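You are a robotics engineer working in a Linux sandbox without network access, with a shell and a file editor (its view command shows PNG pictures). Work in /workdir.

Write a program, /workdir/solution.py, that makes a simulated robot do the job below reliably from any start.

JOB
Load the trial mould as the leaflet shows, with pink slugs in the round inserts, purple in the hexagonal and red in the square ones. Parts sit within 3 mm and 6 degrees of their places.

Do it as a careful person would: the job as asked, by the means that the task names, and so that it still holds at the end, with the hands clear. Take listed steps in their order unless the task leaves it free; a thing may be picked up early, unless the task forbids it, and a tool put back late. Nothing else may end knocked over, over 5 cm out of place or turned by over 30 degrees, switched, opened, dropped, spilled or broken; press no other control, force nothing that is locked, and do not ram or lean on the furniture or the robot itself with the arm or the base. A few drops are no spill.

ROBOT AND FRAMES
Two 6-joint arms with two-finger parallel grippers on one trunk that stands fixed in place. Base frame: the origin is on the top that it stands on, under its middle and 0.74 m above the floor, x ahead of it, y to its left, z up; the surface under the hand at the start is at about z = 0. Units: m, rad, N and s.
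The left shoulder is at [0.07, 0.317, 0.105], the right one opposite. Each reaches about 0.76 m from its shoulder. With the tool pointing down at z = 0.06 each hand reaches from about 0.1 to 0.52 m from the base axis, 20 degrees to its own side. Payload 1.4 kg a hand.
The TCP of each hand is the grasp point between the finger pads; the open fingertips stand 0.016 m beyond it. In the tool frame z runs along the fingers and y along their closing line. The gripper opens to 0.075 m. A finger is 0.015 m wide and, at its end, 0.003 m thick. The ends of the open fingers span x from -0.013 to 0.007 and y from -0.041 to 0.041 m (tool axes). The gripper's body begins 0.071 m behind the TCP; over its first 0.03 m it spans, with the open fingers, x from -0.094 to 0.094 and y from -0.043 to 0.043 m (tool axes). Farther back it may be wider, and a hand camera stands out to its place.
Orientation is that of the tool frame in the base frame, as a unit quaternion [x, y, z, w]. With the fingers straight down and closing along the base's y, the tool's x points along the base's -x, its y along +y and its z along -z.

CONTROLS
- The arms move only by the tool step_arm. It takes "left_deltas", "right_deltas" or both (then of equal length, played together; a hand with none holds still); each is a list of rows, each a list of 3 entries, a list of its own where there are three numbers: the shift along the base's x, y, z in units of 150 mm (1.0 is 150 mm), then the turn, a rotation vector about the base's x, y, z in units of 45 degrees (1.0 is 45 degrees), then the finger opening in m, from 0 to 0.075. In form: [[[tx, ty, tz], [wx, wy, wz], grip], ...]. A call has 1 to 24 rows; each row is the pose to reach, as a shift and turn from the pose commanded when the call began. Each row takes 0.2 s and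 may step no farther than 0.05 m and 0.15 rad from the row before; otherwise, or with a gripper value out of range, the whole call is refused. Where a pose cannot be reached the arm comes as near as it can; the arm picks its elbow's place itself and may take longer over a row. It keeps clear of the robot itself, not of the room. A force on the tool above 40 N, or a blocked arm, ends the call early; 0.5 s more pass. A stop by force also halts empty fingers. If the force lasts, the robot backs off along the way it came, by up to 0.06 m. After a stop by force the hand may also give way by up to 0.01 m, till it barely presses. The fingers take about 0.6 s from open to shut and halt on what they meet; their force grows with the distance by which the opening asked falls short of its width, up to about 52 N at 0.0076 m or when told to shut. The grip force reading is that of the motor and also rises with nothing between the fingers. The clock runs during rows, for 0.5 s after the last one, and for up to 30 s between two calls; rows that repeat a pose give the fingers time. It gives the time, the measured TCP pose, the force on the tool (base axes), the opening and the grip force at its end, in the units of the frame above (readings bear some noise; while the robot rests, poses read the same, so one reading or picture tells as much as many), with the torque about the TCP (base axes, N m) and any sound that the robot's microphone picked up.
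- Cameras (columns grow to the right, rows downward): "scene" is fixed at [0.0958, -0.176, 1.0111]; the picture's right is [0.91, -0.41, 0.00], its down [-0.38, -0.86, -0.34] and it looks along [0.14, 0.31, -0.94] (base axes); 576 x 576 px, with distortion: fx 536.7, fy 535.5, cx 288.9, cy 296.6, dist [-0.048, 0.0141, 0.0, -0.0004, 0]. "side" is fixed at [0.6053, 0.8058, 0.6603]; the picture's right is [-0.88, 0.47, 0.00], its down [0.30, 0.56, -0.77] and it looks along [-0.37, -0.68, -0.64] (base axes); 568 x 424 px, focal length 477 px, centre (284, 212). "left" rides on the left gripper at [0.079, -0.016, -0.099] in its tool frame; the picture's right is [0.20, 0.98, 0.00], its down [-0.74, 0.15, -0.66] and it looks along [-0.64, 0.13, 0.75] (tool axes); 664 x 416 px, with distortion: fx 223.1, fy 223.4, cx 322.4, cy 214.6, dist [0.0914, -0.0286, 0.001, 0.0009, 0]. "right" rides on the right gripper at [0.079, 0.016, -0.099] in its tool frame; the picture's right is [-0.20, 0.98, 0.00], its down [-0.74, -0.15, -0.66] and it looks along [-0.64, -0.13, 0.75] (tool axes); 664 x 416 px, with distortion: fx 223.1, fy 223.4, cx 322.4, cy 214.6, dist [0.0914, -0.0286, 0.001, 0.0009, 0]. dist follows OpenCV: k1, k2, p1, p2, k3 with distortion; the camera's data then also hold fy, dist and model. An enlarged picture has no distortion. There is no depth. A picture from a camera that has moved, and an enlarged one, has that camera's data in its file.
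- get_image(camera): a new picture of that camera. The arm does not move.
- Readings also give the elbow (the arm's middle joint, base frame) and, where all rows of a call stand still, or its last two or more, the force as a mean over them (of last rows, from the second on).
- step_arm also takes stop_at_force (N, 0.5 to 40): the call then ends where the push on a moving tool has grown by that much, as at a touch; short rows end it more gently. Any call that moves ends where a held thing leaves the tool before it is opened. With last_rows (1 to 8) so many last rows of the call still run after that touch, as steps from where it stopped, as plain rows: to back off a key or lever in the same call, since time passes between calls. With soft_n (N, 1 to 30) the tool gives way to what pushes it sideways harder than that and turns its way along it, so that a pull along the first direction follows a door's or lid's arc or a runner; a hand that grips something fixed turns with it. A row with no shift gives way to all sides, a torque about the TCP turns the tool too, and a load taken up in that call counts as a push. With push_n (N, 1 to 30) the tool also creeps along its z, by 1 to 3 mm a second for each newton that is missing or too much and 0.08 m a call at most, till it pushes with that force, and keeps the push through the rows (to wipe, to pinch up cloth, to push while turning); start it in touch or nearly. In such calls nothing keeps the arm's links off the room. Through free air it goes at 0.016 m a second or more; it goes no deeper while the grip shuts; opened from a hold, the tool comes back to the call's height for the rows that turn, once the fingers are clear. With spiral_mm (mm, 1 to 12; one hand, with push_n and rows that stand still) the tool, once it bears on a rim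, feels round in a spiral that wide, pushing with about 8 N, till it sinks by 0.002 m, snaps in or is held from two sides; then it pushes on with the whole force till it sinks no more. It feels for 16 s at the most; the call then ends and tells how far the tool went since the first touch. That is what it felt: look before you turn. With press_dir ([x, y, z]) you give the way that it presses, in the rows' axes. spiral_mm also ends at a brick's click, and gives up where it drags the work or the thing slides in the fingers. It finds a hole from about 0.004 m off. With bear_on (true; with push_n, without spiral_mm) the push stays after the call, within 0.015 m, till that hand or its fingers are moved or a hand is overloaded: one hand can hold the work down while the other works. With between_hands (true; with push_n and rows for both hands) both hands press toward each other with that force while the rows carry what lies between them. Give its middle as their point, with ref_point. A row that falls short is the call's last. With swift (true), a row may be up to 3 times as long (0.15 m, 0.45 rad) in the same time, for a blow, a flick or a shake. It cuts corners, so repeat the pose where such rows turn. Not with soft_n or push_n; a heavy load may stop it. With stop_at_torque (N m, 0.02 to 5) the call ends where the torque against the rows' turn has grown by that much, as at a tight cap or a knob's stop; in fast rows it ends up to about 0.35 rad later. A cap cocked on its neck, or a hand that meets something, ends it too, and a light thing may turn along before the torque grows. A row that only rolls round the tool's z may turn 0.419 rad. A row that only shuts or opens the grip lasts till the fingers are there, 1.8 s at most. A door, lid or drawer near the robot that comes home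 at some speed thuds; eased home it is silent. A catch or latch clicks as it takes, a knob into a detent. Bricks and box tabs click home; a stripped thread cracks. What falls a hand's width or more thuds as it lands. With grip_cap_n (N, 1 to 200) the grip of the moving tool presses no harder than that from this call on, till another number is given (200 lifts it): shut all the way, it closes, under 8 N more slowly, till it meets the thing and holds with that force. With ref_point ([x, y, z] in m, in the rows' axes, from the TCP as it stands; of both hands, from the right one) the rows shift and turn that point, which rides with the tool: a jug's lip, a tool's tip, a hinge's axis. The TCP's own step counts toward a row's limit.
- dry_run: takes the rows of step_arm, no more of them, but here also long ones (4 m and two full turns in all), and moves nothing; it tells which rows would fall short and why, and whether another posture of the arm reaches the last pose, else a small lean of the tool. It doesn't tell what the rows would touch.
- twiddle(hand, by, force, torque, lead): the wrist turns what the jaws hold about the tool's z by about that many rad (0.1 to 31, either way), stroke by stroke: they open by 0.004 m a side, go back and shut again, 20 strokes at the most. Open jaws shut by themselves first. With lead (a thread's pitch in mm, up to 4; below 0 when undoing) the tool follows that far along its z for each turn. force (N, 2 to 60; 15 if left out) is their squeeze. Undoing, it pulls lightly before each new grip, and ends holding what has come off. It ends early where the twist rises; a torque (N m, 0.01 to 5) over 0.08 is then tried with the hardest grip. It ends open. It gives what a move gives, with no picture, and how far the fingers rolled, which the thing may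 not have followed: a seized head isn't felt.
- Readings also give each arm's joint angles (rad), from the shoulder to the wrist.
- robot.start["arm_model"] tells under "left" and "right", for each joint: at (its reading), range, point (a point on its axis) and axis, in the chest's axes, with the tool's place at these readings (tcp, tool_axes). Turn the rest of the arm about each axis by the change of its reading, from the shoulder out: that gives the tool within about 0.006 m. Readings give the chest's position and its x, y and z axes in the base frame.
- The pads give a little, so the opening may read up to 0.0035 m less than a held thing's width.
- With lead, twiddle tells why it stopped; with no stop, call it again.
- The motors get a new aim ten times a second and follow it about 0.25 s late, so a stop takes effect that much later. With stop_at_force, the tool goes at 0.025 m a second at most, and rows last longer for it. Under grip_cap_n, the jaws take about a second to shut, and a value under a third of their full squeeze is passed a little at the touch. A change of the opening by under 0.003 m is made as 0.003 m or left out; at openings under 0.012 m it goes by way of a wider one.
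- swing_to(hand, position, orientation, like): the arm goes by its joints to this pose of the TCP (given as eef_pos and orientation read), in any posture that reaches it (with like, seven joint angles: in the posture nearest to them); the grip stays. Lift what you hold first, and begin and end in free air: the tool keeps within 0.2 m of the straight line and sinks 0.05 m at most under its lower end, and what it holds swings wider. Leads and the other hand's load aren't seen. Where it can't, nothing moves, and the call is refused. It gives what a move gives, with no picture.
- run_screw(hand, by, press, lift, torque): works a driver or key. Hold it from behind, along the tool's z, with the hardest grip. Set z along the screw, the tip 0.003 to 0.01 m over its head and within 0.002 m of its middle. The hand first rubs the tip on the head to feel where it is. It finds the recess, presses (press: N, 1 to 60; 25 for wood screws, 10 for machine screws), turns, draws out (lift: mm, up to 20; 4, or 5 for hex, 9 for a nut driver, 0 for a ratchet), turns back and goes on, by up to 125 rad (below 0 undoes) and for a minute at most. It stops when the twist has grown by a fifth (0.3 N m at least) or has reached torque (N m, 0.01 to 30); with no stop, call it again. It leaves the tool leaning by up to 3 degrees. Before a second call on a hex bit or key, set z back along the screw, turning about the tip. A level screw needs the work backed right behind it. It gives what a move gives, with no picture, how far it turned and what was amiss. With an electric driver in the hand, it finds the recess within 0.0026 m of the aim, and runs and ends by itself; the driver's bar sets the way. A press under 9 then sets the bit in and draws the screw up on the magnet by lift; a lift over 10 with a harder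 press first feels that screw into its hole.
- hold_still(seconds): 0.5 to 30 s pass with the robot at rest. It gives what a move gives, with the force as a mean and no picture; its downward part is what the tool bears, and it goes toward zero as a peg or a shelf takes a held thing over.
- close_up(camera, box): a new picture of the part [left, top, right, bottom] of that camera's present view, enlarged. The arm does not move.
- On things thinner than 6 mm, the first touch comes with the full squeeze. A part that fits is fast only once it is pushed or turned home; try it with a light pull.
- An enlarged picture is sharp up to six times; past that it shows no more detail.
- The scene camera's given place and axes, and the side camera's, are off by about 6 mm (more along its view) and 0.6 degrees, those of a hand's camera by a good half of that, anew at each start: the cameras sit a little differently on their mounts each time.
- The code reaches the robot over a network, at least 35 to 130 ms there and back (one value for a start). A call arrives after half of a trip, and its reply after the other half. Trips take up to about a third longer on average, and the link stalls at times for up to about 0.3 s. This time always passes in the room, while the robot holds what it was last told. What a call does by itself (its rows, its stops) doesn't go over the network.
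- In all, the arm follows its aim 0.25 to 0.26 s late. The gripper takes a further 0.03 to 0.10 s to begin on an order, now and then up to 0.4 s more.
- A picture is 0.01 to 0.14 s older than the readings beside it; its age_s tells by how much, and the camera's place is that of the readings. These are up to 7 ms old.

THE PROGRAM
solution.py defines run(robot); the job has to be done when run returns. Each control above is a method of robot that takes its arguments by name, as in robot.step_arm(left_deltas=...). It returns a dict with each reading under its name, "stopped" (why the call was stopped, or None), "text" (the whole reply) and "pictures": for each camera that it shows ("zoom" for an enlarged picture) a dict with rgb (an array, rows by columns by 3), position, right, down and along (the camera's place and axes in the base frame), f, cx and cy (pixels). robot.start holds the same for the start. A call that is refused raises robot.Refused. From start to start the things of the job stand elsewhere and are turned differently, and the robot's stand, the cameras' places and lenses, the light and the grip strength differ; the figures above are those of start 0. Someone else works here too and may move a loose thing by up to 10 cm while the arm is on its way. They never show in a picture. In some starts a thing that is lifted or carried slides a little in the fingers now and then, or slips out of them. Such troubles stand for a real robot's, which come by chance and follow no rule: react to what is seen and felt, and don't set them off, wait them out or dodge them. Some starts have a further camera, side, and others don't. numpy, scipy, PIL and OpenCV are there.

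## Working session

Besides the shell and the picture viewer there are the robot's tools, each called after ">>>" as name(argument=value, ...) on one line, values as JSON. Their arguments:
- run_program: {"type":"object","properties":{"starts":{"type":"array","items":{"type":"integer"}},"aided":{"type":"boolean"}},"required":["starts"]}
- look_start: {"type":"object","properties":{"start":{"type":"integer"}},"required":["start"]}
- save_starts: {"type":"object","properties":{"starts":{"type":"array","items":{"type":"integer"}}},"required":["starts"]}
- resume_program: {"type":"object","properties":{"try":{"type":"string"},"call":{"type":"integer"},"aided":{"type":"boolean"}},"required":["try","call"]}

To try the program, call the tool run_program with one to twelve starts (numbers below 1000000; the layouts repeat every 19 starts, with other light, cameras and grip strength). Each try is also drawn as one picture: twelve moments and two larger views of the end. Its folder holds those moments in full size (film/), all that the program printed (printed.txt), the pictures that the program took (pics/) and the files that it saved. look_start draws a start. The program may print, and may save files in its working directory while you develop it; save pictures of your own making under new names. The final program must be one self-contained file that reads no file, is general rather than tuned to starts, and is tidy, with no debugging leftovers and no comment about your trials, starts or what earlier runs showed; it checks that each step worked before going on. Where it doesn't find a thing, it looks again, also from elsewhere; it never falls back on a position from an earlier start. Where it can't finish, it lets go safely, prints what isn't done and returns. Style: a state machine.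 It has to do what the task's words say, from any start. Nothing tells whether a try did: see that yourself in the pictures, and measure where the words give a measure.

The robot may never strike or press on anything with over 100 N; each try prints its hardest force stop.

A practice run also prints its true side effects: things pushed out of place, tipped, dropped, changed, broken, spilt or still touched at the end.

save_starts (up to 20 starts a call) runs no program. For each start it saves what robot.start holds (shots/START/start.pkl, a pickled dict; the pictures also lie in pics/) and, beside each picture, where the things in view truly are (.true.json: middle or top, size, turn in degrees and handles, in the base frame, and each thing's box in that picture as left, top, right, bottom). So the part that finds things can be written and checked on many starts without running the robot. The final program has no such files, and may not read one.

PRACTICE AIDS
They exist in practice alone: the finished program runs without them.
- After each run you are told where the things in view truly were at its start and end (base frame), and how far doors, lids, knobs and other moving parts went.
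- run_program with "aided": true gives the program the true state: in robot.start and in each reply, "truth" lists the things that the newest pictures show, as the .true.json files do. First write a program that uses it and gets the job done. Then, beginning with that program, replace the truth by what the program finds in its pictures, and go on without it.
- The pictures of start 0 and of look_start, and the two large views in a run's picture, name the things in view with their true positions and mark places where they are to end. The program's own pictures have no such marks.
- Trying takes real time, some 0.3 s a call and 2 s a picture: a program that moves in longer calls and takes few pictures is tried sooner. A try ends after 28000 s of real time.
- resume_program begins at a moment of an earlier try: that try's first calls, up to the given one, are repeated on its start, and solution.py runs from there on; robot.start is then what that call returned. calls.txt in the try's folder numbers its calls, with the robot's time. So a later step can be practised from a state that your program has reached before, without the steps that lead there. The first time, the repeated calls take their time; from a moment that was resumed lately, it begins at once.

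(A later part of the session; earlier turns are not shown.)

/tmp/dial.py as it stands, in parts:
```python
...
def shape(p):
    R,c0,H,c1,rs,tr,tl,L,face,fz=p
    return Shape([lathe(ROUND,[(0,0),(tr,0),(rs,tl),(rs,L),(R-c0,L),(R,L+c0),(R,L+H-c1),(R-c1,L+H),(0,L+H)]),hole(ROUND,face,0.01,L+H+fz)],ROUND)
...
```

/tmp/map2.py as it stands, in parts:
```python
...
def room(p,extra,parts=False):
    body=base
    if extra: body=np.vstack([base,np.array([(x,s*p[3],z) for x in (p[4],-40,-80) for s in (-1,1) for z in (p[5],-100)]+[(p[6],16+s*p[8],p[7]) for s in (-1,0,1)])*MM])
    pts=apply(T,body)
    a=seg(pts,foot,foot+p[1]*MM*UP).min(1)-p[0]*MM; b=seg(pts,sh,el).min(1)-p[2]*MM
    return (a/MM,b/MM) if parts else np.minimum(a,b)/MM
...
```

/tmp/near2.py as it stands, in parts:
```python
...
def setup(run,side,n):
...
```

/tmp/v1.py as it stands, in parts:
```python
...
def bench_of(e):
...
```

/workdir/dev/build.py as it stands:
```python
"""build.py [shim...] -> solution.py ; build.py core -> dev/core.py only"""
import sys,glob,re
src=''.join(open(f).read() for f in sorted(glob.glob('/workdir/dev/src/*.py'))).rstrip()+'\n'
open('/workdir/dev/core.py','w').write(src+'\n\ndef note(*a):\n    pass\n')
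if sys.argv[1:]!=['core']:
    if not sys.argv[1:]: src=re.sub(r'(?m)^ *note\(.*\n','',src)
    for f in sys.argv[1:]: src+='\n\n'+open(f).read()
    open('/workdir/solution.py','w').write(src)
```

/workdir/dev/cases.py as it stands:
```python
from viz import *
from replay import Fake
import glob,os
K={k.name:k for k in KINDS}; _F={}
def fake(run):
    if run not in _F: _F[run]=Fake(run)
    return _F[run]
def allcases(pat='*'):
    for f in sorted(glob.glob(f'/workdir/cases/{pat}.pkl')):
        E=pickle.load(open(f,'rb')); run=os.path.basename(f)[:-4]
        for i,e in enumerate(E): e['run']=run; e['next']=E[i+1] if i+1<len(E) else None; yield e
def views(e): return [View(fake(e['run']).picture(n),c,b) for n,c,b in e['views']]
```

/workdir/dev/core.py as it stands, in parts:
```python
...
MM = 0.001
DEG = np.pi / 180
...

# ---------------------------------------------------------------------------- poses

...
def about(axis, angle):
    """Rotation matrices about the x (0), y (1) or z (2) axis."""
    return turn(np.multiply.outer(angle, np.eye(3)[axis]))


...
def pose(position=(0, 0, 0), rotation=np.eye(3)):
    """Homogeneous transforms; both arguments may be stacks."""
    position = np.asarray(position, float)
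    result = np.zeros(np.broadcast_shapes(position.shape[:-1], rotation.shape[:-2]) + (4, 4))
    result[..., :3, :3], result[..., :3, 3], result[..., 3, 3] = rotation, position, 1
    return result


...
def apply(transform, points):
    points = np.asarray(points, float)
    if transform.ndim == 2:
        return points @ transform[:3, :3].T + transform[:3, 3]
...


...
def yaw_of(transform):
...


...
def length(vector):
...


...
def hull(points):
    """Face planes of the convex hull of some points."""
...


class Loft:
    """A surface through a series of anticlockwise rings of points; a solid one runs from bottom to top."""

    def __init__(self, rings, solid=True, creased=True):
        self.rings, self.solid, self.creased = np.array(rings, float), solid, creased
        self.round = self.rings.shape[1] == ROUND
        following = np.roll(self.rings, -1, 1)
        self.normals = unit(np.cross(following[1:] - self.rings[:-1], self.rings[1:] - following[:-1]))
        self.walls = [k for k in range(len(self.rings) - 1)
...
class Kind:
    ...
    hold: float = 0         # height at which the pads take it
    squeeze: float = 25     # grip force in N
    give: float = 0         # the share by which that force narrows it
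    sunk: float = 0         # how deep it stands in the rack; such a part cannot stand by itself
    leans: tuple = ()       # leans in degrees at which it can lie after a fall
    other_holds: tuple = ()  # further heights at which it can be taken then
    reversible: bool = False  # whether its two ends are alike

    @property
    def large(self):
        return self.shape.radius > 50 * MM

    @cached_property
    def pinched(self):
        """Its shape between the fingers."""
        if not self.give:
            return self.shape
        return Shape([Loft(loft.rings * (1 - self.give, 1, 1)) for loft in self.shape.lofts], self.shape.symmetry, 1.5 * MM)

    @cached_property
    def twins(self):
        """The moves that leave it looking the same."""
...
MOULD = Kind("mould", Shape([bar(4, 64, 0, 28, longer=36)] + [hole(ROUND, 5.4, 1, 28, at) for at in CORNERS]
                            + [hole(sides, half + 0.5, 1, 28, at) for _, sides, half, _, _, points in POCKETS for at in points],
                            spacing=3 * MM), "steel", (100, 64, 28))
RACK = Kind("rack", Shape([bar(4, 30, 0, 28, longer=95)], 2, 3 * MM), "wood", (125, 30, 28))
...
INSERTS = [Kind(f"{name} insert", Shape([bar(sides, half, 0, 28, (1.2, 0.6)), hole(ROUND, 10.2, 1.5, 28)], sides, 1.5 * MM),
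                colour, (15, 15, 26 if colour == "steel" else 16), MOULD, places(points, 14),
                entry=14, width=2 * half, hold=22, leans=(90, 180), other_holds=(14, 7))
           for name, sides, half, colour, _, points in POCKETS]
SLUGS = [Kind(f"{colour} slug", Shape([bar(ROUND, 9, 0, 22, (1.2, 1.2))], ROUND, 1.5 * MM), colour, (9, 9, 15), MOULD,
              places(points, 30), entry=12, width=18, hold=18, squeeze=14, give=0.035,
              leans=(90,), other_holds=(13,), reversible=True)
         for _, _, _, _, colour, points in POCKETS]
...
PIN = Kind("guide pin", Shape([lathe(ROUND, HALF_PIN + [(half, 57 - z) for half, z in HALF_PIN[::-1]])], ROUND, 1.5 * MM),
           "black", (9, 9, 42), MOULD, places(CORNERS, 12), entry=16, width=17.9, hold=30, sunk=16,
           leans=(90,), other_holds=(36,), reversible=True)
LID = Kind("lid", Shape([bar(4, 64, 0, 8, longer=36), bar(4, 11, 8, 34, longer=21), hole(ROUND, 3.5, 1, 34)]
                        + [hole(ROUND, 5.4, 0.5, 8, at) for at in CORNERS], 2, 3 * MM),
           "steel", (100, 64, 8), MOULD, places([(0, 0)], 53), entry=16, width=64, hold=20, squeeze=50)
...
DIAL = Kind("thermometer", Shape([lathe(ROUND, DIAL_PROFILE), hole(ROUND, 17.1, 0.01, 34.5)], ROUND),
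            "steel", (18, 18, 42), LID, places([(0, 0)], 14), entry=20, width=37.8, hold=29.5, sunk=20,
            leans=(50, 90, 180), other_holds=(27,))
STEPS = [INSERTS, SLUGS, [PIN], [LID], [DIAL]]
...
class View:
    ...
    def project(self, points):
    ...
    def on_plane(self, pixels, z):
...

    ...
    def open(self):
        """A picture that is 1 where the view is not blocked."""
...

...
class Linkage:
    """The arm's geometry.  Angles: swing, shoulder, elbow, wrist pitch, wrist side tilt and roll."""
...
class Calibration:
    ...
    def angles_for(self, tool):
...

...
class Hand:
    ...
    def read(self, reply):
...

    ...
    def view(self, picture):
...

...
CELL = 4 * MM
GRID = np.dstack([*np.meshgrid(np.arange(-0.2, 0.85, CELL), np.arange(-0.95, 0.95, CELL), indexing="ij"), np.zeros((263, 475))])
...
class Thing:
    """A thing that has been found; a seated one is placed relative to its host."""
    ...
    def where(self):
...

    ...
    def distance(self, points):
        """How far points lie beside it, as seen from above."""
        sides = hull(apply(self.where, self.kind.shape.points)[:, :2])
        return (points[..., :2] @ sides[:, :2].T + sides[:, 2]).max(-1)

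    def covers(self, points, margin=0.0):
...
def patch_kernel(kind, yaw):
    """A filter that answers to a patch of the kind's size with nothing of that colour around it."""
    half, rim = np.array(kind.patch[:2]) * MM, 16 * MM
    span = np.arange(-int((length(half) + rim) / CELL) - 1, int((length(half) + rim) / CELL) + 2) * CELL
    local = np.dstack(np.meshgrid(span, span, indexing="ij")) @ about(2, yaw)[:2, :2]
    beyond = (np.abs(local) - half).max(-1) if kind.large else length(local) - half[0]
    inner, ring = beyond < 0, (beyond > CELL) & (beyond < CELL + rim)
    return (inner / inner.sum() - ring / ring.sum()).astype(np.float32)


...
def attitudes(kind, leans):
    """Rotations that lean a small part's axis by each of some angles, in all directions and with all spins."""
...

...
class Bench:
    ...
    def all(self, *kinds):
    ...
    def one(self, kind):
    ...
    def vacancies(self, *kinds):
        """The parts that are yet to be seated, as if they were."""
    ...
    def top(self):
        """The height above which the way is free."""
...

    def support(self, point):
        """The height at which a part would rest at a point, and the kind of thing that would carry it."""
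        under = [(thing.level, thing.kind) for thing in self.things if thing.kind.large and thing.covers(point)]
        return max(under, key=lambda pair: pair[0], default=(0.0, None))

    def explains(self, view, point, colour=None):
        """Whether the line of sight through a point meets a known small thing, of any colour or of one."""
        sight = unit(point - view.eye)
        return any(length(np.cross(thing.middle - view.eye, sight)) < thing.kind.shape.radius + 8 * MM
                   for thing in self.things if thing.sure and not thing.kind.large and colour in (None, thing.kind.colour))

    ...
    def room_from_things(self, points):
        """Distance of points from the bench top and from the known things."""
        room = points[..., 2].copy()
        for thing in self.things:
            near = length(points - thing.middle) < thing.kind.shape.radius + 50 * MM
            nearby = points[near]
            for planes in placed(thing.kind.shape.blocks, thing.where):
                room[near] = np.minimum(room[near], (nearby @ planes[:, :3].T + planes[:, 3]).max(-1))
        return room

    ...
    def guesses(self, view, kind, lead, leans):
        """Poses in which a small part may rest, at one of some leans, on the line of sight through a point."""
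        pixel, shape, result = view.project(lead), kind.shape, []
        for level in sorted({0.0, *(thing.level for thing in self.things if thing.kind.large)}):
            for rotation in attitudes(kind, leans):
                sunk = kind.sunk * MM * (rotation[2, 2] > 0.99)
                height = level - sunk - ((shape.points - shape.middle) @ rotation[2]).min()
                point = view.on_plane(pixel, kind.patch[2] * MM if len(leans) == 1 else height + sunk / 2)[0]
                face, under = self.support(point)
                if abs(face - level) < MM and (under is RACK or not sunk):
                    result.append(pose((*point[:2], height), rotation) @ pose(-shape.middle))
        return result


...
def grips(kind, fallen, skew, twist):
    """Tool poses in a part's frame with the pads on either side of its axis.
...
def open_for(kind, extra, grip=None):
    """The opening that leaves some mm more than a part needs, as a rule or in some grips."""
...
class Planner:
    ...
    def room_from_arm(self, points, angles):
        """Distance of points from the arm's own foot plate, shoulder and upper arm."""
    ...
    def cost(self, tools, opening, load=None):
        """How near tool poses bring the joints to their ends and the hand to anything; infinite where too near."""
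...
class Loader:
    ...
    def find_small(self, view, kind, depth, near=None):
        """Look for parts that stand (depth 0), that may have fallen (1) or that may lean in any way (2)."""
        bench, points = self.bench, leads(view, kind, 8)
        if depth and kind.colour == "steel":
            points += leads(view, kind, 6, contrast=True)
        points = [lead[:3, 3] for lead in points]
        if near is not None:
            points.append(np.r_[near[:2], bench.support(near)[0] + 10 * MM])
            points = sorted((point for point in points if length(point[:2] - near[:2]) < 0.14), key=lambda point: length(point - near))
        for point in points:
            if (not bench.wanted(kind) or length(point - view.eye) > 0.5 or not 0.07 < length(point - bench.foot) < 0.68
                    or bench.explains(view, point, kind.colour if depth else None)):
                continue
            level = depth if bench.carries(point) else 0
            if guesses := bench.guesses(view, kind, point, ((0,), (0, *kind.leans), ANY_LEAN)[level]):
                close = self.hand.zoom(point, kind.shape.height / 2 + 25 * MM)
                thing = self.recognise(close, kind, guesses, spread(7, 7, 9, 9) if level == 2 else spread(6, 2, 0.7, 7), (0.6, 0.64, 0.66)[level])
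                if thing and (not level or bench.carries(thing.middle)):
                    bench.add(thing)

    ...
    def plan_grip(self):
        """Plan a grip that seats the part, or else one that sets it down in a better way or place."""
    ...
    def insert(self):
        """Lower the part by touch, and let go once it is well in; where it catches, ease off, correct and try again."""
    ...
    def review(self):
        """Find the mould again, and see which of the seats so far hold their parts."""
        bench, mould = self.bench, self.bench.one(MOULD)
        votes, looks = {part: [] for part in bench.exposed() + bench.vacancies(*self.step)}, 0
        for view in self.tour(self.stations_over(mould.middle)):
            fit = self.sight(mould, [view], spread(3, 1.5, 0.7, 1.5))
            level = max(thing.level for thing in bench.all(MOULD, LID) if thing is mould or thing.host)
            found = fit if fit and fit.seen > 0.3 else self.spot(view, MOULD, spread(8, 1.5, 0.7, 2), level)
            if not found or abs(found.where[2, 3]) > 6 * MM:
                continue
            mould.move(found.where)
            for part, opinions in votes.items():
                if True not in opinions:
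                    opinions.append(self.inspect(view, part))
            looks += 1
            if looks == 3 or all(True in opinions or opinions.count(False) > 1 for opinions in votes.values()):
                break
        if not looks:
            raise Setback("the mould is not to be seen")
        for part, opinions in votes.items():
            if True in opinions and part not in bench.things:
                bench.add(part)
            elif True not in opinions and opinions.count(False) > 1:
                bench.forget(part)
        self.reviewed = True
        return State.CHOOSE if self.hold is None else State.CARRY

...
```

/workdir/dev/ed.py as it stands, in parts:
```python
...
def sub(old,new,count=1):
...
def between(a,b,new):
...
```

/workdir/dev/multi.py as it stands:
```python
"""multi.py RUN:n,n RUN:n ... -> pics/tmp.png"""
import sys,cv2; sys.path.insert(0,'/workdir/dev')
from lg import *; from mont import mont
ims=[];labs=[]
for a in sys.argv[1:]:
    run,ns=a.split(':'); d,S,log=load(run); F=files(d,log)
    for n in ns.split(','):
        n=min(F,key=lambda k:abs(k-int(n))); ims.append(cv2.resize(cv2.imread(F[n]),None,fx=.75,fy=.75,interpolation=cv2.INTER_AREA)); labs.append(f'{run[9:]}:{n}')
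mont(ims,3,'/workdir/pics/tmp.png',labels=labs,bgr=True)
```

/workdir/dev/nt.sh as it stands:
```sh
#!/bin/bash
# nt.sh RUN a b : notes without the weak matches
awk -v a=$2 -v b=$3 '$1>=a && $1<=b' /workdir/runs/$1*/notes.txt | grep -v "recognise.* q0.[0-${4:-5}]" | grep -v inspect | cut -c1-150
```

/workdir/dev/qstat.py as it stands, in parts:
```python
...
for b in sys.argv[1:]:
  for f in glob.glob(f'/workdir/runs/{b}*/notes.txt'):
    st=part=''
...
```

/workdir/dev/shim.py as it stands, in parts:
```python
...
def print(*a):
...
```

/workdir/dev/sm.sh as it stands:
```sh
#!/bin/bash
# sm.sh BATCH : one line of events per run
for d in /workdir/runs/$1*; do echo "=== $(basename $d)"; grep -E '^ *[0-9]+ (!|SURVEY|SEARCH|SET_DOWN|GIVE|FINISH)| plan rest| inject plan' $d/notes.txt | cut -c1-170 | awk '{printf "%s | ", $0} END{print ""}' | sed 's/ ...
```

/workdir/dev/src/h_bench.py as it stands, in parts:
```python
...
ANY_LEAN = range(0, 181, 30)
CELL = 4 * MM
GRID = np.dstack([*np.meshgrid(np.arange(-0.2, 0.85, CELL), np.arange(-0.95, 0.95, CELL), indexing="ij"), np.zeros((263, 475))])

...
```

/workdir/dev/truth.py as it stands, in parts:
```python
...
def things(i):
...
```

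```bash
cd /workdir && grep -E "left the fingers|slid|cannot be made out" runs/01[4-9]*/notes.txt runs/02[0-6]*/notes.txt | sed 's/runs\///; s/\/notes.txt//' | cut -c1-120
```

```text
014_start101:163 ! PICK: the square insert has left the fingers
014_start101:217 ! PICK: the square insert has left the fingers
014_start101:245 ! PICK: the square insert has left the fingers
014_start101:639 ! ALIGN: the purple slug has slid in the fingers
014_start103:579 ! PICK: the guide pin has left the fingers
015_start118:178 ! PICK: the hexagonal insert has left the fingers
015_start125:555 ! CARRY: the lid cannot be made out in the fingers
015_start125:556 ! REVIEW: the lid has left the fingers
015_start127:232 ! ALIGN: the round insert has slid in the fingers
015_start127:233 ! RECOVER: the round insert has left the fingers
015_start128:114 ! ALIGN: the hexagonal insert has slid in the fingers
015_start128:115 ! REVIEW: the hexagonal insert has left the fingers
015_start128:140 ! PICK: the square insert has left the fingers
015_start130:137 ! ALIGN: the hexagonal insert has left the fingers
016_start117:234 ! CARRY: the round insert has left the fingers
016_start202:227 ! PICK: the square insert has left the fingers
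022_start144:236 ! CARRY: the square insert cannot be made out in the fingers
022_start144:237 ! RECOVER: the square insert has left the fingers
023_start307:213 ! CARRY: the square insert has left the fingers
023_start307:530 ! PICK: the guide pin has left the fingers
023_start310:188 ! PICK: the square insert has left the fingers
023_start310:244 ! CARRY: the square insert has left the fingers
023_start310:283 ! PICK: the square insert has left the fingers
025_start304:154 ! PICK: the hexagonal insert has left the fingers
025_start304:401 ! PICK: the guide pin has left the fingers
025_start313:249 ! PICK: the round insert has left the fingers
025_start319:223 ! PICK: the round insert has left the fingers
025_start319:477 ! CARRY: the guide pin has left the fingers
025_start321:150 ! RECOVER: the square insert has left the fingers
025_start321:709 ! PICK: the thermometer has left the fingers
026_start331:312 ! ALIGN: the square insert has left the fingers
026_start337:214 ! CARRY: the square insert has left the fingers
026_start342:215 ! PICK: the round insert has left the fingers
026_start342:251 ! CARRY: the round insert has left the fingers
```

```bash
cd /workdir && cat /tmp/near2.py; cat /tmp/v1.py; cat dev/replay.py; bash dev/sm.sh 026_start331 3000;  bash dev/sm.sh 026_start333 3000
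```

```text
import sys,time; sys.path.insert(0,'/workdir/dev')
from cases import *
def setup(run,side,n):
    F=fake(run)
    class R:
        start=F.start
        def hold_still(s,**k): return F.start
    hand=Hand(R(),side); b=Bench(hand.linkage.foot); b.bare[:]=True; P=Planner(hand,b)
    e=[e for e in allcases(run) if e['n']>=n][0]
    b.add(Thing(MOULD,[w for nm,w,h in e['things'] if nm=='mould'][0]))
    def can(path,op):
        T=hand.calibration.reading_for(np.array(path)); body=P.body(op,None)[0]
        return P.room_from_arm(apply(T,body),hand.linkage.solve(T)).min()>1*MM
    hand.can_follow=can; hand.reading=hand.station(0.2,0,0.15)
    L=Loader(None); L.hand,L.bench,L.planner=hand,b,P
    return L,hand,b,P
if __name__=='__main__':
    L,hand,b,P=setup('023_start304','left',203); print(fake('023_start304').start['arm_model']['left']['range'],b.foot,hand.linkage.shoulder,b.one(MOULD).where[:3,3],yaw_of(b.one(MOULD).where)/DEG)
    import core; last=[None]; core.note=lambda *a: last.__setitem__(0,a)
    kind=K[sys.argv[1]]; lean=float(sys.argv[2])
    for x,y in ((.157,.294),(.145,.317),(.135,.317),(.14,.25),(.13,.39),(.10,.44),(.165,.317)):
        out=[]; t=time.time()
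        for hd in (range(0,90,15) if not lean else range(0,180,30)):
            R=about(2,hd*DEG)@about(1,lean*DEG); z=-((kind.shape.points-kind.shape.middle)@R[2]).min()
            L.part=Thing(kind,pose((x,y,z),R)@pose(-kind.shape.middle)); b.things.append(L.part)
            ok=L.plan_grip(); T=L.part.where@L.grip if ok else None
            out.append('%s%s L%.0f c%.1f'%(last[0][1][0],last[0][2].replace(' ',''),last[0][4],P.cost(T[None],open_for(kind,14,L.grip))[0]) if ok else '-'); b.forget(L.part)
        print(x,y,'r%.0f'%(length(np.array([x,y,0])-b.foot)*1000),'gap%.0f'%(b.one(MOULD).distance(np.array([x,y,0]))*1000),' | '.join(out),'%.0fs'%(time.time()-t),flush=True)
import sys; sys.path.insert(0,'/workdir/dev')
from cases import *
def bench_of(e):
    b=Bench(np.zeros(3)); 
    m=None
    for name,where,host in e['things']:
        t=Thing(K[name],where)
        if name=='mould': m=t
        b.things.append(t)
    for t,(name,where,host) in zip(b.things,e['things']):
        if host and name!='thermometer': t.host=m; t.local=inverse(m.where)@where
    return b,m
if __name__=='__main__':
  ims=[]
  for e in allcases('022_start136'):
    if e['tag']=='sight' and e['n'] in (564,610):
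        b,m=bench_of(e); v=views(e)[0]
        ims.append(draw(v,[(b.shape_of(m),e['where'],e['blocks'])],2)); print(e['q'],e['seen'])
  mont(ims,1,'/workdir/pics/tmp.png')
"""Replay a logged run through a solution module."""
import sys,cv2,importlib.util,pickle,numpy as np
sys.path.insert(0,'/workdir/dev')
from lg import load,files
class End(BaseException): pass
class Fake:
    class Refused(Exception): pass
    def __init__(s,run,upto=None):
        s.d,s.start,s.calls=load(run); s.F=files(s.d,s.calls); s.log=[]; s.upto=upto or len(s.calls)
        for c,p in s.start['pictures'].items(): p['rgb']=cv2.imread(f'{s.d}/pics/000_{c}.png')[...,::-1].copy()
    def picture(s,n):
        p=dict(list(s.calls[n-1][2]['pictures'].values())[0]); p['rgb']=cv2.imread(s.F[n])[...,::-1].copy(); p['n']=n; return p
    def __getattr__(s,name):
        def f(**kw):
            n=len(s.log)+1
            if n>s.upto: raise End
            nm,_,r=s.calls[n-1]
            if nm!=name: print('DIVERGED at',n,nm,name); raise End
            s.log.append(None)
            if isinstance(r,str): raise s.Refused(r)
            if r.get('pictures'): r=dict(r,pictures={list(r['pictures'])[0]:s.picture(n)})
            return r
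        return f
def module(path):
    sp=importlib.util.spec_from_file_location('sol',path); m=importlib.util.module_from_spec(sp); sys.modules['sol']=m; sp.loader.exec_module(m); return m
=== 026_start331
 26 SURVEY t=35 | 145 inject plan {(0, 1): 'above', (1, 3): 'above', (2, 2): 'above', (3, 0): 'above', (4, 0): 'hover'} | 172 ! ALIGN: INJECTED above hexagonal insert | 191 SEARCH hexagonal insert t=440 | 312 ! ALIGN: the square insert has left the fingers | 327 SEARCH square insert t=764 | 446 ! ALIGN: INJECTED above red slug | 469 SEARCH red slug t=977 | 613 ! ALIGN: INJECTED above guide pin | 643 SEARCH guide pin t=1215 | 700 ! CHOOSE: the fingers cannot get at any of the parts | 727 SEARCH guide pin t=1459 | 731 ! CHOOSE: the fingers cannot get at any of the parts | 757 SURVEY t=1531 | 843 ! CHOOSE: the fingers cannot get at any of the parts | 869 SEARCH guide pin t=1817 | 874 ! CHOOSE: the fingers cannot get at any of the parts | 900 SURVEY t=1880 | 954 ! CHOOSE: the fingers cannot get at any of the parts | 980 SEARCH guide pin t=2084 | 984 ! CHOOSE: the fingers cannot get at any of the parts | 1010 SURVEY t=2128 | 1066 SEARCH guide pin t=2250 | 1071 ! CHOOSE: the fingers cannot get at any of the parts | 1097 SURVEY t=2299 | 1174 ! CHOOSE: the fingers cannot get at any of the parts | 1200 SEARCH guide pin t=2624 | 1204 ! CHOOSE: the fingers cannot get at any of the parts | 1230 SURVEY t=2673 | 1281 SEARCH guide pin t=2891 | 1285 ! CHOOSE: the fingers cannot get at any of the parts | 1311 GIVE_UP guide pin t=2939 | 1311 FINISH guide pin t=2939 | 1311 ! Not done: 1 x guide pin | 1311 ! Not done: 1 x lid | 1311 ! Not done: 1 x thermometer | 
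=== 026_start333
 26 SURVEY t=41 | 129 inject plan {(0, 4): 'above', (1, 0): 'above', (2, 1): 'above', (3, 0): 'lift', (4, 0): 'above'} | 233 ! ALIGN: INJECTED above round insert | 250 SEARCH round insert t=581 | 326 ! ALIGN: INJECTED above red slug | 353 SEARCH red slug t=772 | 544 ! ALIGN: INJECTED above guide pin | 574 SEARCH guide pin t=1024 | 679 ! CARRY: INJECTED lift lid | 681 SEARCH lid t=1178 | 743 ! ALIGN: INJECTED above thermometer | 752 SEARCH thermometer t=1281 | 844 ! CHOOSE: the fingers cannot get at any of the parts | 852 SURVEY t=2153 | 958 SEARCH thermometer t=2542 | 962 ! CHOOSE: the fingers cannot get at any of the parts | 970 SURVEY t=2568 | 1070 ! CHOOSE: the fingers cannot get at any of the parts | 1079 SEARCH thermometer t=3271 | 1084 ! CHOOSE: the fingers cannot get at any of the parts | 1092 SURVEY t=3307 | 1201 SEARCH thermometer t=3748 | 1205 ! CHOOSE: the fingers cannot get at any of the parts | 1213 SURVEY t=3781 | 1244 ! CHOOSE: the fingers cannot get at any of the parts | 1252 SEARCH thermometer t=3875 | 1256 ! CHOOSE: the fingers cannot get at any of the parts | 1264 SURVEY t=3897 | 1371 SEARCH thermometer t=4505 | 1386 ! CHOOSE: the fingers cannot get at any of the parts | 1394 GIVE_UP thermometer t=4557 | 1394 FINISH thermometer t=4557 | 1394 ! Not done: 1 x thermometer | 
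```

```bash
cd /workdir && bash dev/nt.sh 026_start331 640 735; python dev/lg.py 026_start331 696 701 | cut -c1-400; bash dev/nt.sh 026_start333 750 850;  python dev/lg.py 026_start333 840 845 | cut -c1-400; python dev/multi.py 026_start331:728,729,730 026_start333:959,960,961
```

```text
641  sight mould q0.69 s0.87 c0.00 at(243 359 -0.3|0.1) d(0.5 -0.3 -0.2|0.4 -0.4)
643 CHOOSE  t=1215
643 SEARCH guide pin t=1215
677  recognise guide pin q0.78 s0.75 c0.76 at(140 399 3.9|95.3)
677  echoes 0.0
677 CHOOSE  t=1386
679  plan seatings (0, 0) 15.0 14.9409
679 PICK guide pin t=1391
681  pick guide pin q0.82 s0.58 c0.65 at(429 488 12.5|0.2) d(4.3 -1.6 1.5|0.2 0.8)
683  pick guide pin q0.84 s0.58 c0.54 at(429 487 12.6|0.2) d(0.0 -0.4 0.1|0.1 -0.7)
685  grip guide pin 0.0172
686 CARRY guide pin t=1400
687  hold guide pin q0.82 s0.56 c0.00 at(430 488 87.4|0.3) d(-0.9 0.1 0.5|0.2 0.6)
689 ALIGN guide pin t=1403
691  hold guide pin q0.90 s0.43 c0.00 at(196 449 88.6|0.4) d(-0.0 0.0 -0.1|0.1 -0.0)
691  sight mould q0.69 s0.49 c0.00 at(245 362 0.1|0.1) d(1.8 2.1 0.1|0.1 0.2)
691  miss 16.9811
694  hold guide pin q0.85 s0.43 c0.00 at(198 450 34.2|0.1) d(-0.1 -0.0 0.0|0.1 0.2)
694  sight mould q0.67 s0.48 c0.00 at(245 361 0.1|0.2) d(0.0 -1.0 0.1|0.2 -0.2)
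694  miss 1.4543
696 INSERT guide pin t=1413
697  left 1.1741 0.1888 -1.0
699 CHECK guide pin t=1417
700  check guide pin q0.82 s0.58 c0.00 at(200 450 12.4|0.3) d(0.6 0.4 0.3|0.3 0.5)
700 CHOOSE  t=1418
700 ! CHOOSE: the fingers cannot get at any of the parts
700 RECOVER guide pin t=1430
701 REVIEW  t=1432
704  sight mould q0.65 s0.85 c0.00 at(242 359 -0.4|0.5) d(-2.6 -1.5 -0.4|0.5 0.1)
723  sight mould q0.67 s0.80 c0.00 at(242 360 0.0|0.6) d(-0.3 0.7 0.4|0.1 0.3)
726  sight mould q0.69 s0.86 c0.00 at(243 359 -0.3|0.2) d(1.1 -0.7 -0.3|0.4 -0.5)
727 CHOOSE  t=1459
727 SEARCH guide pin t=1459
731  recognise guide pin q0.79 s0.84 c0.69 at(139 398 4.7|91.7)
731  echoes 0.0
731 CHOOSE  t=1480
731 ! CHOOSE: the fingers cannot get at any of the parts
731 RECOVER guide pin t=1496
731 REVIEW  t=1496
734  sight mould q0.67 s0.85 c0.00 at(243 359 -0.4|0.4) d(-0.2 0.4 -0.4|0.4 0.3)
696 1 [-0.4  0.8  0.5] [-0.1  0.   0.1] g0 {} -> [192.5 446.3  68.7] [-2.1, -2.8, -1.9] 0.0172 
697 8 [  0.1   0.4 -21.2] [ 0.1 -0.  -0. ] g0 {'stop_at_force': 8} -> [192.6 446.5  48.7] [-0.2, 0.2, 3.2] 0.0172 
698 2 [0 0 0] [0 0 0] g26 {} -> [193.1 446.6  48.1] [0.7, 0.6, 0.1] 0.0263 
699 5 [ 0.  -0.5 54.7] [ 0.  0. -0.] g26 {} -> [194.5 447.6 101.8] [-1.1, -0.9, -2.5] 0.0263 
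700 close_up
701 4 [ 0.  -0.3 35.8] [ 0.  0. -0.] g26 {} -> [194.1 447.3 137.7] [-0.8, -1.1, -3.1] 0.0263 
751  sight mould q0.79 s0.87 c0.00 at(213 -353 0.2|0.1) d(0.6 -0.8 0.2|0.2 -0.0)
752 CHOOSE  t=1281
752 SEARCH thermometer t=1281
779  recognise thermometer q0.70 s0.64 c0.89 at(125 -345 32.6|178.8)
779  echoes 0.0
781  recognise thermometer q0.70 s0.64 c0.89 at(125 -345 32.0|179.2)
781  echoes 0.0
833  recognise thermometer q0.74 s0.50 c0.82 at(127 -344 29.7|178.7)
833  echoes 0.0
844 CHOOSE  t=2140
844 ! CHOOSE: the fingers cannot get at any of the parts
844 RECOVER thermometer t=2143
844 REVIEW  t=2143
847  sight mould q0.75 s0.82 c0.00 at(211 -352 -0.2|0.2) d(-1.2 0.6 -0.2|0.2 0.0)
840 get_image
841 close_up
842 close_up
843 close_up
844 close_up
845 dry every row is in reach
```

View /workdir/pics/tmp.png

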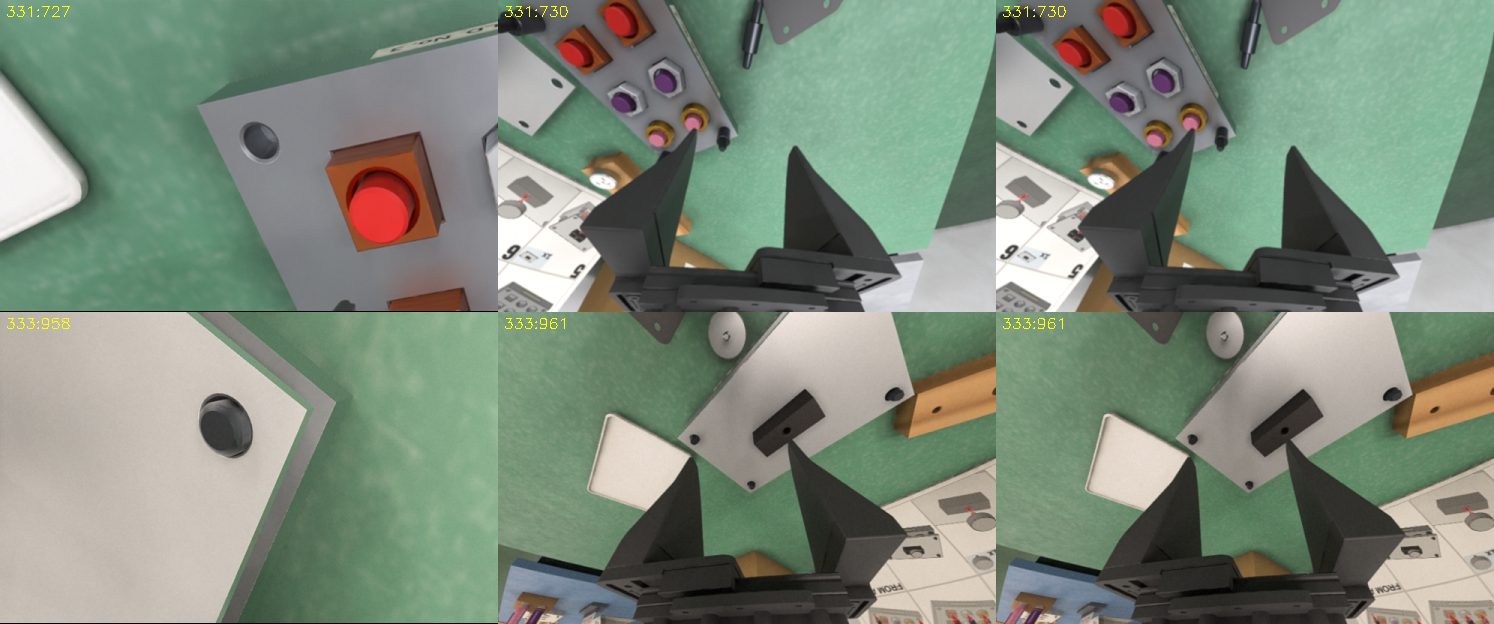

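```bash
cd /workdir && python dev/build.py core; (UPTO=735 timeout 560 python dev/cap.py 026_start331 > /tmp/c331.txt 2>&1 &) ; UPTO=790 timeout 560 python dev/cap.py 026_start333; cat /tmp/c331.txt
```

```text
026_start333 399 790 1395
026_start331 377 735 1312
```

```bash
cd /workdir && cat > /tmp/gap.py <<'EOF'
import sys,time; sys.path.insert(0,'/tmp')
from near2 import *
from v1 import bench_of
def scene(run,side,n,name):
    L,hand,b,P=setup(run,side,n)
    e=[e for e in allcases(run) if e['n']>=n and e['kind']==name and e['q']>.68][0]
    bb,m=bench_of(e); b.things=[t for t in bb.things if not (t.kind.name==name and not t.host and length(t.where[:3,3]-e['where'][:3,3])<.03)]
    L.part=Thing(K[name],e['where']); b.things.append(L.part)
    return L,hand,b,P
if __name__=='__main__':
  for a in (('026_start331','left',728,'guide pin'),('026_start333','right',779,'thermometer')):
    L,hand,b,P=scene(*a); part=L.part; kind=part.kind
    print(a,'foot',b.foot,'rel',(part.middle-b.foot)/MM,'axis',part.where[:3,2],'gap',b.one(MOULD).distance(part.middle)/MM, 'mould',(b.one(MOULD).middle-b.foot)/MM,yaw_of(b.one(MOULD).where)/DEG)
    for sl in [(0, 0), (25, 0), (25, 25), (90, 0), (50, 0)]:
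        opt=grips(kind,True,*sl); tools=(part.where@kind.twins@opt[:,None]).reshape(-1,4,4); op=open_for(kind,14,opt)
        ang=hand.calibration.angles_for(tools); play=np.minimum(ang-Linkage.LOW,Linkage.HIGH-ang).min(-1); v=(play>0)&(tools[:,2,2]<-.3)
        body,w=P.body(op,None); pts=apply(tools[v],body); known=(b.room_from_things(pts)/w).min(-1); own=P.room_from_arm(pts,ang[v]).min(-1)/MM
        print(sl,len(tools),v.sum(),'known ok',(known>.15).sum(),'own ok',(own>-9).sum(),'best own when known ok',own[known>.15].max(initial=-99),'best known when own ok',known[own>-9].max(initial=-9))
EOF
python /tmp/gap.py
```

```text
('026_start331', 'left', 728, 'guide pin') foot [0.06 0.3  0.  ] rel [60.68 76.66  3.87] axis [-0.64 -0.77 -0.03] gap 58.97319447307296 mould [182.84  59.31  14.  ] -93.40096411321339
(0, 0) 6912 1156 known ok 0 own ok 459 best own when known ok -99.0 best known when own ok -0.5683069745518567
(25, 0) 6912 1456 known ok 0 own ok 616 best own when known ok -99.0 best known when own ok -0.013938480209904623
(25, 25) 13824 2918 known ok 0 own ok 1223 best own when known ok -99.0 best known when own ok -0.4060700513929799
(90, 0) 6912 1896 known ok 0 own ok 336 best own when known ok -99.0 best known when own ok -0.2638127953659918
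(50, 0) 6912 1660 known ok 0 own ok 517 best own when known ok -99.0 best known when own ok -0.5518204831006243
('026_start333', 'right', 779, 'thermometer') foot [ 0.06 -0.3   0.  ] rel [ 65.15 -44.93  15.62] axis [ 0.    0.02 -1.  ] gap 24.009001183716933 mould [152.86 -53.26  14.  ] -92.72063649075984
(0, 0) 3456 805 known ok 8 own ok 154 best own when known ok -24.685737035854867 best known when own ok -0.7031769809890908
(25, 0) 3456 810 known ok 0 own ok 292 best own when known ok -99.0 best known when own ok -2.154986501849859
(25, 25) 6912 1631 known ok 0 own ok 579 best own when known ok -99.0 best known when own ok -2.1623273370522433
(90, 0) 3456 0 known ok 0 own ok 0 best own when known ok -99.0 best known when own ok -9.0
(50, 0) 3456 867 known ok 0 own ok 447 best own when known ok -99.0 best known when own ok -4.210078526652478
```

```bash
cd /workdir && cat dev/ed.py dev/build.py && cat > /tmp/samp.py <<'EOF'
import sys,time,pickle; sys.path.insert(0,'/tmp')
from near2 import *
import core
from lg import load as ld
RUNS=[('026_start331','left',728),('026_start333','right',779),('023_start304','left',203),('022_start136','right',300)]
def make(run,side,n):
    L,hand,b,P=setup(run,side,n); return L,hand,b,P
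def fill(b,kind):
    b.things=[b.one(MOULD)]
    for step in STEPS:
        for k in step:
            for p in b.vacancies(k)[(k is kind):]: b.things.append(p)
        if kind in step: break
def sample(b,rng,kind):
    m=b.one(MOULD)
    while True:
        lean=rng.choice({'guide pin':[90],'thermometer':[50,50,180]}.get(kind.name,[0,90,90] if kind in SLUGS else [0,90,90,180]))
        R=about(2,rng.uniform(0,6.3))@about(1,lean*DEG); z=-((kind.shape.points-kind.shape.middle)@R[2]).min()
        xy=apply(m.where,np.r_[rng.uniform(-1,1,2)*(.16,.125),0])[:2]
        w=pose((*xy,z),R)@pose(-kind.shape.middle); pts=apply(w,kind.shape.probes)
        d=m.distance(pts).min(); pl=(np.abs(pts-b.foot)[:,:2]-(.04,.09)).max(-1).min()
        if 0<d<.04*rng.uniform() and pl>0 and m.distance(np.r_[xy,0])>0: return w,lean,d
if __name__=='__main__':
    rng=np.random.default_rng(int(sys.argv[1])); S=[make(*r) for r in RUNS]; last=[None]; core.note=lambda *a: last.__setitem__(0,a); out=[]
    for i in range(int(sys.argv[2])):
        r=i%len(S); L,hand,b,P=S[r]; kind=[*INSERTS,SLUGS[0],PIN,DIAL][rng.choice(6,p=[.2,.15,.2,.1,.25,.1])]
        fill(b,kind); w,lean,d=sample(b,rng,kind); L.part=Thing(kind,w); b.things.append(L.part); t=time.time()
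        ok=L.plan_grip(); T=L.part.where@L.grip if ok else None
        print(r,kind.name,lean,'r%.0f gap%.0f'%(length((L.part.middle-b.foot)[:2])/MM,d/MM),'%s%s L%.0f c%.1f'%(last[0][1][0],last[0][2].replace(' ',''),last[0][4],P.cost(T[None],open_for(kind,14,L.grip))[0]) if ok else 'NONE','%.0fs'%(time.time()-t),flush=True)
        out.append((r,kind.name,w,ok)); pickle.dump(out,open('/tmp/samp%s.pkl'%sys.argv[1],'wb'))
EOF
ls cases; python dev/build.py core; export OMP_NUM_THREADS=1 OPENBLAS_NUM_THREADS=1; (timeout 560 python /tmp/samp.py 1 200 > /tmp/s1.txt 2>&1 &); timeout 560 python /tmp/samp.py 2 200 > /tmp/s2.txt 2>&1; cat /tmp/s1.txt /tmp/s2.txt | wc -l; grep -h NONE /tmp/s1.txt /tmp/s2.txt; tail -3 /tmp/s1.txt
```

```text
import glob
def sub(old,new,count=1):
    hits=[f for f in sorted(glob.glob('/workdir/dev/src/*.py')) if old in open(f).read()]
    assert len(hits)==1,(len(hits),old[:70])
    s=open(hits[0]).read(); assert count==0 or s.count(old)==count,(s.count(old),old[:70])
    open(hits[0],'w').write(s.replace(old,new))
def between(a,b,new):
    hits=[f for f in sorted(glob.glob('/workdir/dev/src/*.py')) if a in open(f).read()]
    assert len(hits)==1,(len(hits),a)
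    s=open(hits[0]).read(); i=s.index(a); j=s.index(b,i+len(a))
    open(hits[0],'w').write(s[:i]+new+s[j:])
"""build.py [shim...] -> solution.py ; build.py core -> dev/core.py only"""
import sys,glob,re
src=''.join(open(f).read() for f in sorted(glob.glob('/workdir/dev/src/*.py'))).rstrip()+'\n'
open('/workdir/dev/core.py','w').write(src+'\n\ndef note(*a):\n    pass\n')
if sys.argv[1:]!=['core']:
    if not sys.argv[1:]: src=re.sub(r'(?m)^ *note\(.*\n','',src)
    for f in sys.argv[1:]: src+='\n\n'+open(f).read()
    open('/workdir/solution.py','w').write(src)
012_start100.pkl
012_start101.pkl
012_start102.pkl
012_start103.pkl
012_start104.pkl
012_start110.pkl
013_start101.pkl
014_start100.pkl
014_start102.pkl
014_start104.pkl
014_start110.pkl
022_start136.pkl
023_start301.pkl
023_start304.pkl
026_start331.pkl
026_start333.pkl
346
1 square insert 90 r59 gap21 NONE 0s
0 round insert 90 r95 gap1 NONE 1s
3 guide pin 90 r120 gap4 NONE 7s
3 pink slug 90 r62 gap23 NONE 4s
3 guide pin 90 r111 gap7 NONE 9s
1 hexagonal insert 180 r99 gap13 NONE 2s
3 guide pin 90 r68 gap9 NONE 4s
3 guide pin 90 r131 gap6 NONE 36s
1 thermometer 50 r77 gap7 NONE 17s
0 hexagonal insert 90 r97 gap5 NONE 0s
0 guide pin 90 r80 gap21 NONE 6s
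1 square insert 0 r65 gap9 NONE 0s
0 round insert 90 r87 gap11 NONE 1s
0 square insert 90 r95 gap6 NONE 0s
1 thermometer 50 r85 gap0 NONE 5s
1 pink slug 0 r69 gap15 NONE 3s
1 hexagonal insert 180 r65 gap14 NONE 0s
1 round insert 0 r106 gap7 NONE 10s
0 hexagonal insert 180 r99 gap12 NONE 2s
3 guide pin 90 r61 gap4 NONE 5s
1 hexagonal insert 180 r64 gap13 NONE 0s
3 square insert 90 r74 gap8 NONE 0s
2 thermometer 180 r323 gap4 r(0,0) L30 c1.5 1s
3 guide pin 90 r237 gap3 r(0,0) L5 c0.0 7s
0 square insert 90 r207 gap12 r(0,0) L25 c1.0 4s
```

```bash
cd /workdir && cp -r dev/src dev/src_026 && cat > /tmp/e1.py <<'EOF'
import sys; sys.path.insert(0,'/workdir/dev')
from ed import *
sub('''    @property
    def level(self):
        """The height of a large thing's face."""
        return (self.local[2, 3] if self.host else 0.0) + self.kind.patch[2] * MM
''','''    @property
    def base(self):
        """The height at which it rests, if that is on its seat or on the bench top."""
        return self.local[2, 3] if self.host else 0.0
''')
sub('''        sides = hull(apply(self.where, self.kind.shape.points)[:, :2])
        return (points[..., :2] @ sides[:, :2].T + sides[:, 2]).max(-1)
''','''        return beyond(hull(apply(self.where, self.kind.shape.points)[:, :2]), points[..., :2])
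''')
sub('''class Loft:''','''def beyond(planes, points):
    """How far points lie outside a convex hull."""
    return (points @ planes[:, :-1].T + planes[:, -1]).max(-1)


class Loft:''')
sub('''    beyond = (np.abs(local) - half).max(-1) if kind.large else length(local) - half[0]
    inner, ring = beyond < 0, (beyond > CELL) & (beyond < CELL + rim)''','''    outside = (np.abs(local) - half).max(-1) if kind.large else length(local) - half[0]
    inner, ring = outside < 0, (outside > CELL) & (outside < CELL + rim)''')
sub('''np.minimum(room[near], (nearby @ planes[:, :3].T + planes[:, 3]).max(-1))''','''np.minimum(room[near], beyond(planes, nearby))''')
between('''    def support(self, point):''','''    def explains(''','''    def faces(self):
        """The level faces on which a part can rest, from the top down: height, outline and the kind that has it."""
        faces = [(thing.base + loft.rings[-1, 0, 2], hull(apply(thing.where, np.vstack(loft.rings))[:, :2]), thing.kind)
                 for thing in self.things if thing.kind.large for loft in thing.kind.shape.lofts if loft.solid]
        return sorted(faces, key=lambda face: -face[0]) + [(0.0, hull(GRID[::262, ::474, :2].reshape(-1, 2)), None)]

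    def support(self, point):
        """The height at which a part would rest at a point."""
        return next((level for level, outline, _ in self.faces() if beyond(outline, point[:2]) < 0), 0.0)

''')
between('''        pixel, shape, result = view.project(lead), kind.shape, []''','''# ------------------''','''        pixel, shape, faces, result = view.project(lead), kind.shape, self.faces(), []
        for rotation in attitudes(kind, leans):
            upright = rotation[2, 2] > 0.99
            for index, (level, outline, under) in enumerate(faces):
                sunk = kind.sunk * MM * (upright and under is RACK)
                if kind.sunk and not sunk and len(leans) == 1:
                    continue
                height = level - sunk - ((shape.points - shape.middle) @ rotation[2]).min()
                shown = kind.patch[2] * MM if len(leans) == 1 else height + sunk / 2
                point = view.on_plane(pixel, shown)[0, :2]
                if beyond(outline, point) < 0 and all(beyond(higher, point) > 0 for _, higher, _ in faces[:index]):
                    result.append(pose((*point, height), rotation) @ pose(-shape.middle))
        return result


''')
sub('''bench.support(near)[0] + 10 * MM''','''bench.support(near) + 10 * MM''')
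sub('''level = max(thing.level for thing in bench.all(MOULD, LID) if thing is mould or thing.host)''',
    '''level = max(thing.base + thing.kind.patch[2] * MM for thing in bench.all(MOULD, LID) if thing is mould or thing.host)''')
EOF
python /tmp/e1.py && python dev/build.py core && grep -n "\.level\b" dev/src/*; for r in 330 336 342; do bash dev/sm.sh 026_start$r 3000 | tr '|' '\n' | tail -12; done
```

```text
 776 ! ALIGN: INJECTED above thermometer 
 785 SEARCH thermometer t=1589 
 862 SURVEY t=2186 
 958 SEARCH thermometer t=2527 
 1036 SURVEY t=3030 
 1145 SEARCH thermometer t=3804 
 1222 SURVEY t=4180 
 1326 SEARCH thermometer t=4513 
 1400 SURVEY t=4785 
 1516 SEARCH thermometer t=5289 
 1540 ! Traceback (most recent call last): 
 
 690 plan restings (0, 0) 10.0 9.8512 
 696 SET_DOWN lid t=1320 
 759 ! ALIGN: INJECTED above thermometer 
 768 SEARCH thermometer t=1425 
 843 SURVEY t=2030 
 952 SEARCH thermometer t=2421 
 1029 SURVEY t=2896 
 1141 SEARCH thermometer t=3687 
 1219 SURVEY t=4053 
 1322 SEARCH thermometer t=4381 
 1370 FINISH thermometer t=4520 
 
 871 SEARCH thermometer t=1643 
 946 SURVEY t=2118 
 1043 SEARCH thermometer t=2455 
 1121 SURVEY t=2920 
 1220 SEARCH thermometer t=3572 
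 1299 SURVEY t=3971 
 1390 SEARCH thermometer t=4244 
 1471 SURVEY t=4579 
 1559 SEARCH thermometer t=4919 
 1640 SURVEY t=5220 
 1679 ! Traceback (most recent call last): 
 Traceback (most recent call last):
  File "/tmp/e1.py", line 37, in <module>
    between('''        pixel, shape, result = view.project(lead), kind.shape, []''','''# ------------------''','''        pixel, shape, faces, result = view.project(lead), kind.shape, self.faces(), []
    ~~~~~~~^^^^^^^^^^^^^^^^^^^^^^^^^^^^^^^^^^^^^^^^^^^^^^^^^^^^^^^^^^^^^^^^^^^^^^^^^^^^^^^^^^^^^^^^^^^^^^^^^^^^^^^^^^^^^^^^^^^^^^^^^^^^^^^^^^^^^^^^^^^^^^^^^^^^^^^^^^^^^^^^^^^^^^^^^^^^^^^^^^^^^^^^^^^^^
  File "/workdir/dev/ed.py", line 10, in between
    s=open(hits[0]).read(); i=s.index(a); j=s.index(b,i+len(a))
                                            ~~~~~~~^^^^^^^^^^^^
ValueError: substring not found
```

```bash
cd /workdir && cat > /tmp/e2.py <<'EOF'
import sys; sys.path.insert(0,'/workdir/dev')
from ed import *
f='/workdir/dev/src/h_bench.py'; s=open(f).read(); i=s.index('        pixel, shape, result = view.project(lead)')
s=s[:i]+'''        pixel, shape, faces, result = view.project(lead), kind.shape, self.faces(), []
        for rotation in attitudes(kind, leans):
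            for index, (level, outline, under) in enumerate(faces):
                sunk = kind.sunk * MM * (rotation[2, 2] > 0.99 and under is RACK)
                if kind.sunk and not sunk and len(leans) == 1:
                    continue
                height = level - sunk - ((shape.points - shape.middle) @ rotation[2]).min()
                point = view.on_plane(pixel, kind.patch[2] * MM if len(leans) == 1 else height + sunk / 2)[0, :2]
                if beyond(outline, point) < 0 and all(beyond(higher, point) > 0 for _, higher, _ in faces[:index]):
                    result.append(pose((*point, height), rotation) @ pose(-shape.middle))
        return result


'''
open(f,'w').write(s)
sub('''bench.support(near)[0] + 10 * MM''','''bench.support(near) + 10 * MM''')
sub('''level = max(thing.level for thing in bench.all(MOULD, LID) if thing is mould or thing.host)''',
    '''level = max(thing.base + thing.kind.patch[2] * MM for thing in bench.all(MOULD, LID) if thing is mould or thing.host)''')
sub('''[(0.0, hull(GRID[::262, ::474, :2].reshape(-1, 2)), None)]''','''[(0.0, EVERYWHERE, None)]''')
sub('''        return next((level for level, outline, _ in self.faces() if beyond(outline, point[:2]) < 0), 0.0)''','''        return next(level for level, outline, _ in self.faces() if beyond(outline, point[:2]) < 0)''')
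sub('''CELL = 4 * MM
''','''EVERYWHERE = np.array([[0, 0, -1.0]])       # an outline with nothing beyond it
CELL = 4 * MM
''')
EOF
python /tmp/e2.py && python dev/build.py core && grep -n "\.level\b" dev/src/*; export OMP_NUM_THREADS=1 OPENBLAS_NUM_THREADS=1; (UPTO=800 timeout 570 python dev/cap.py 026_start330 > /tmp/c330.txt 2>&1 &) ; UPTO=785 timeout 570 python dev/cap.py 026_start336; cat /tmp/c330.txt
```

```text
dev/src/j_loader.py:279:                    self.bench.level()
dev/src/j_loader.py:332:        bench.level()
dev/src/j_loader.py:431:            self.bench.level()
026_start336 404 785 1371
```

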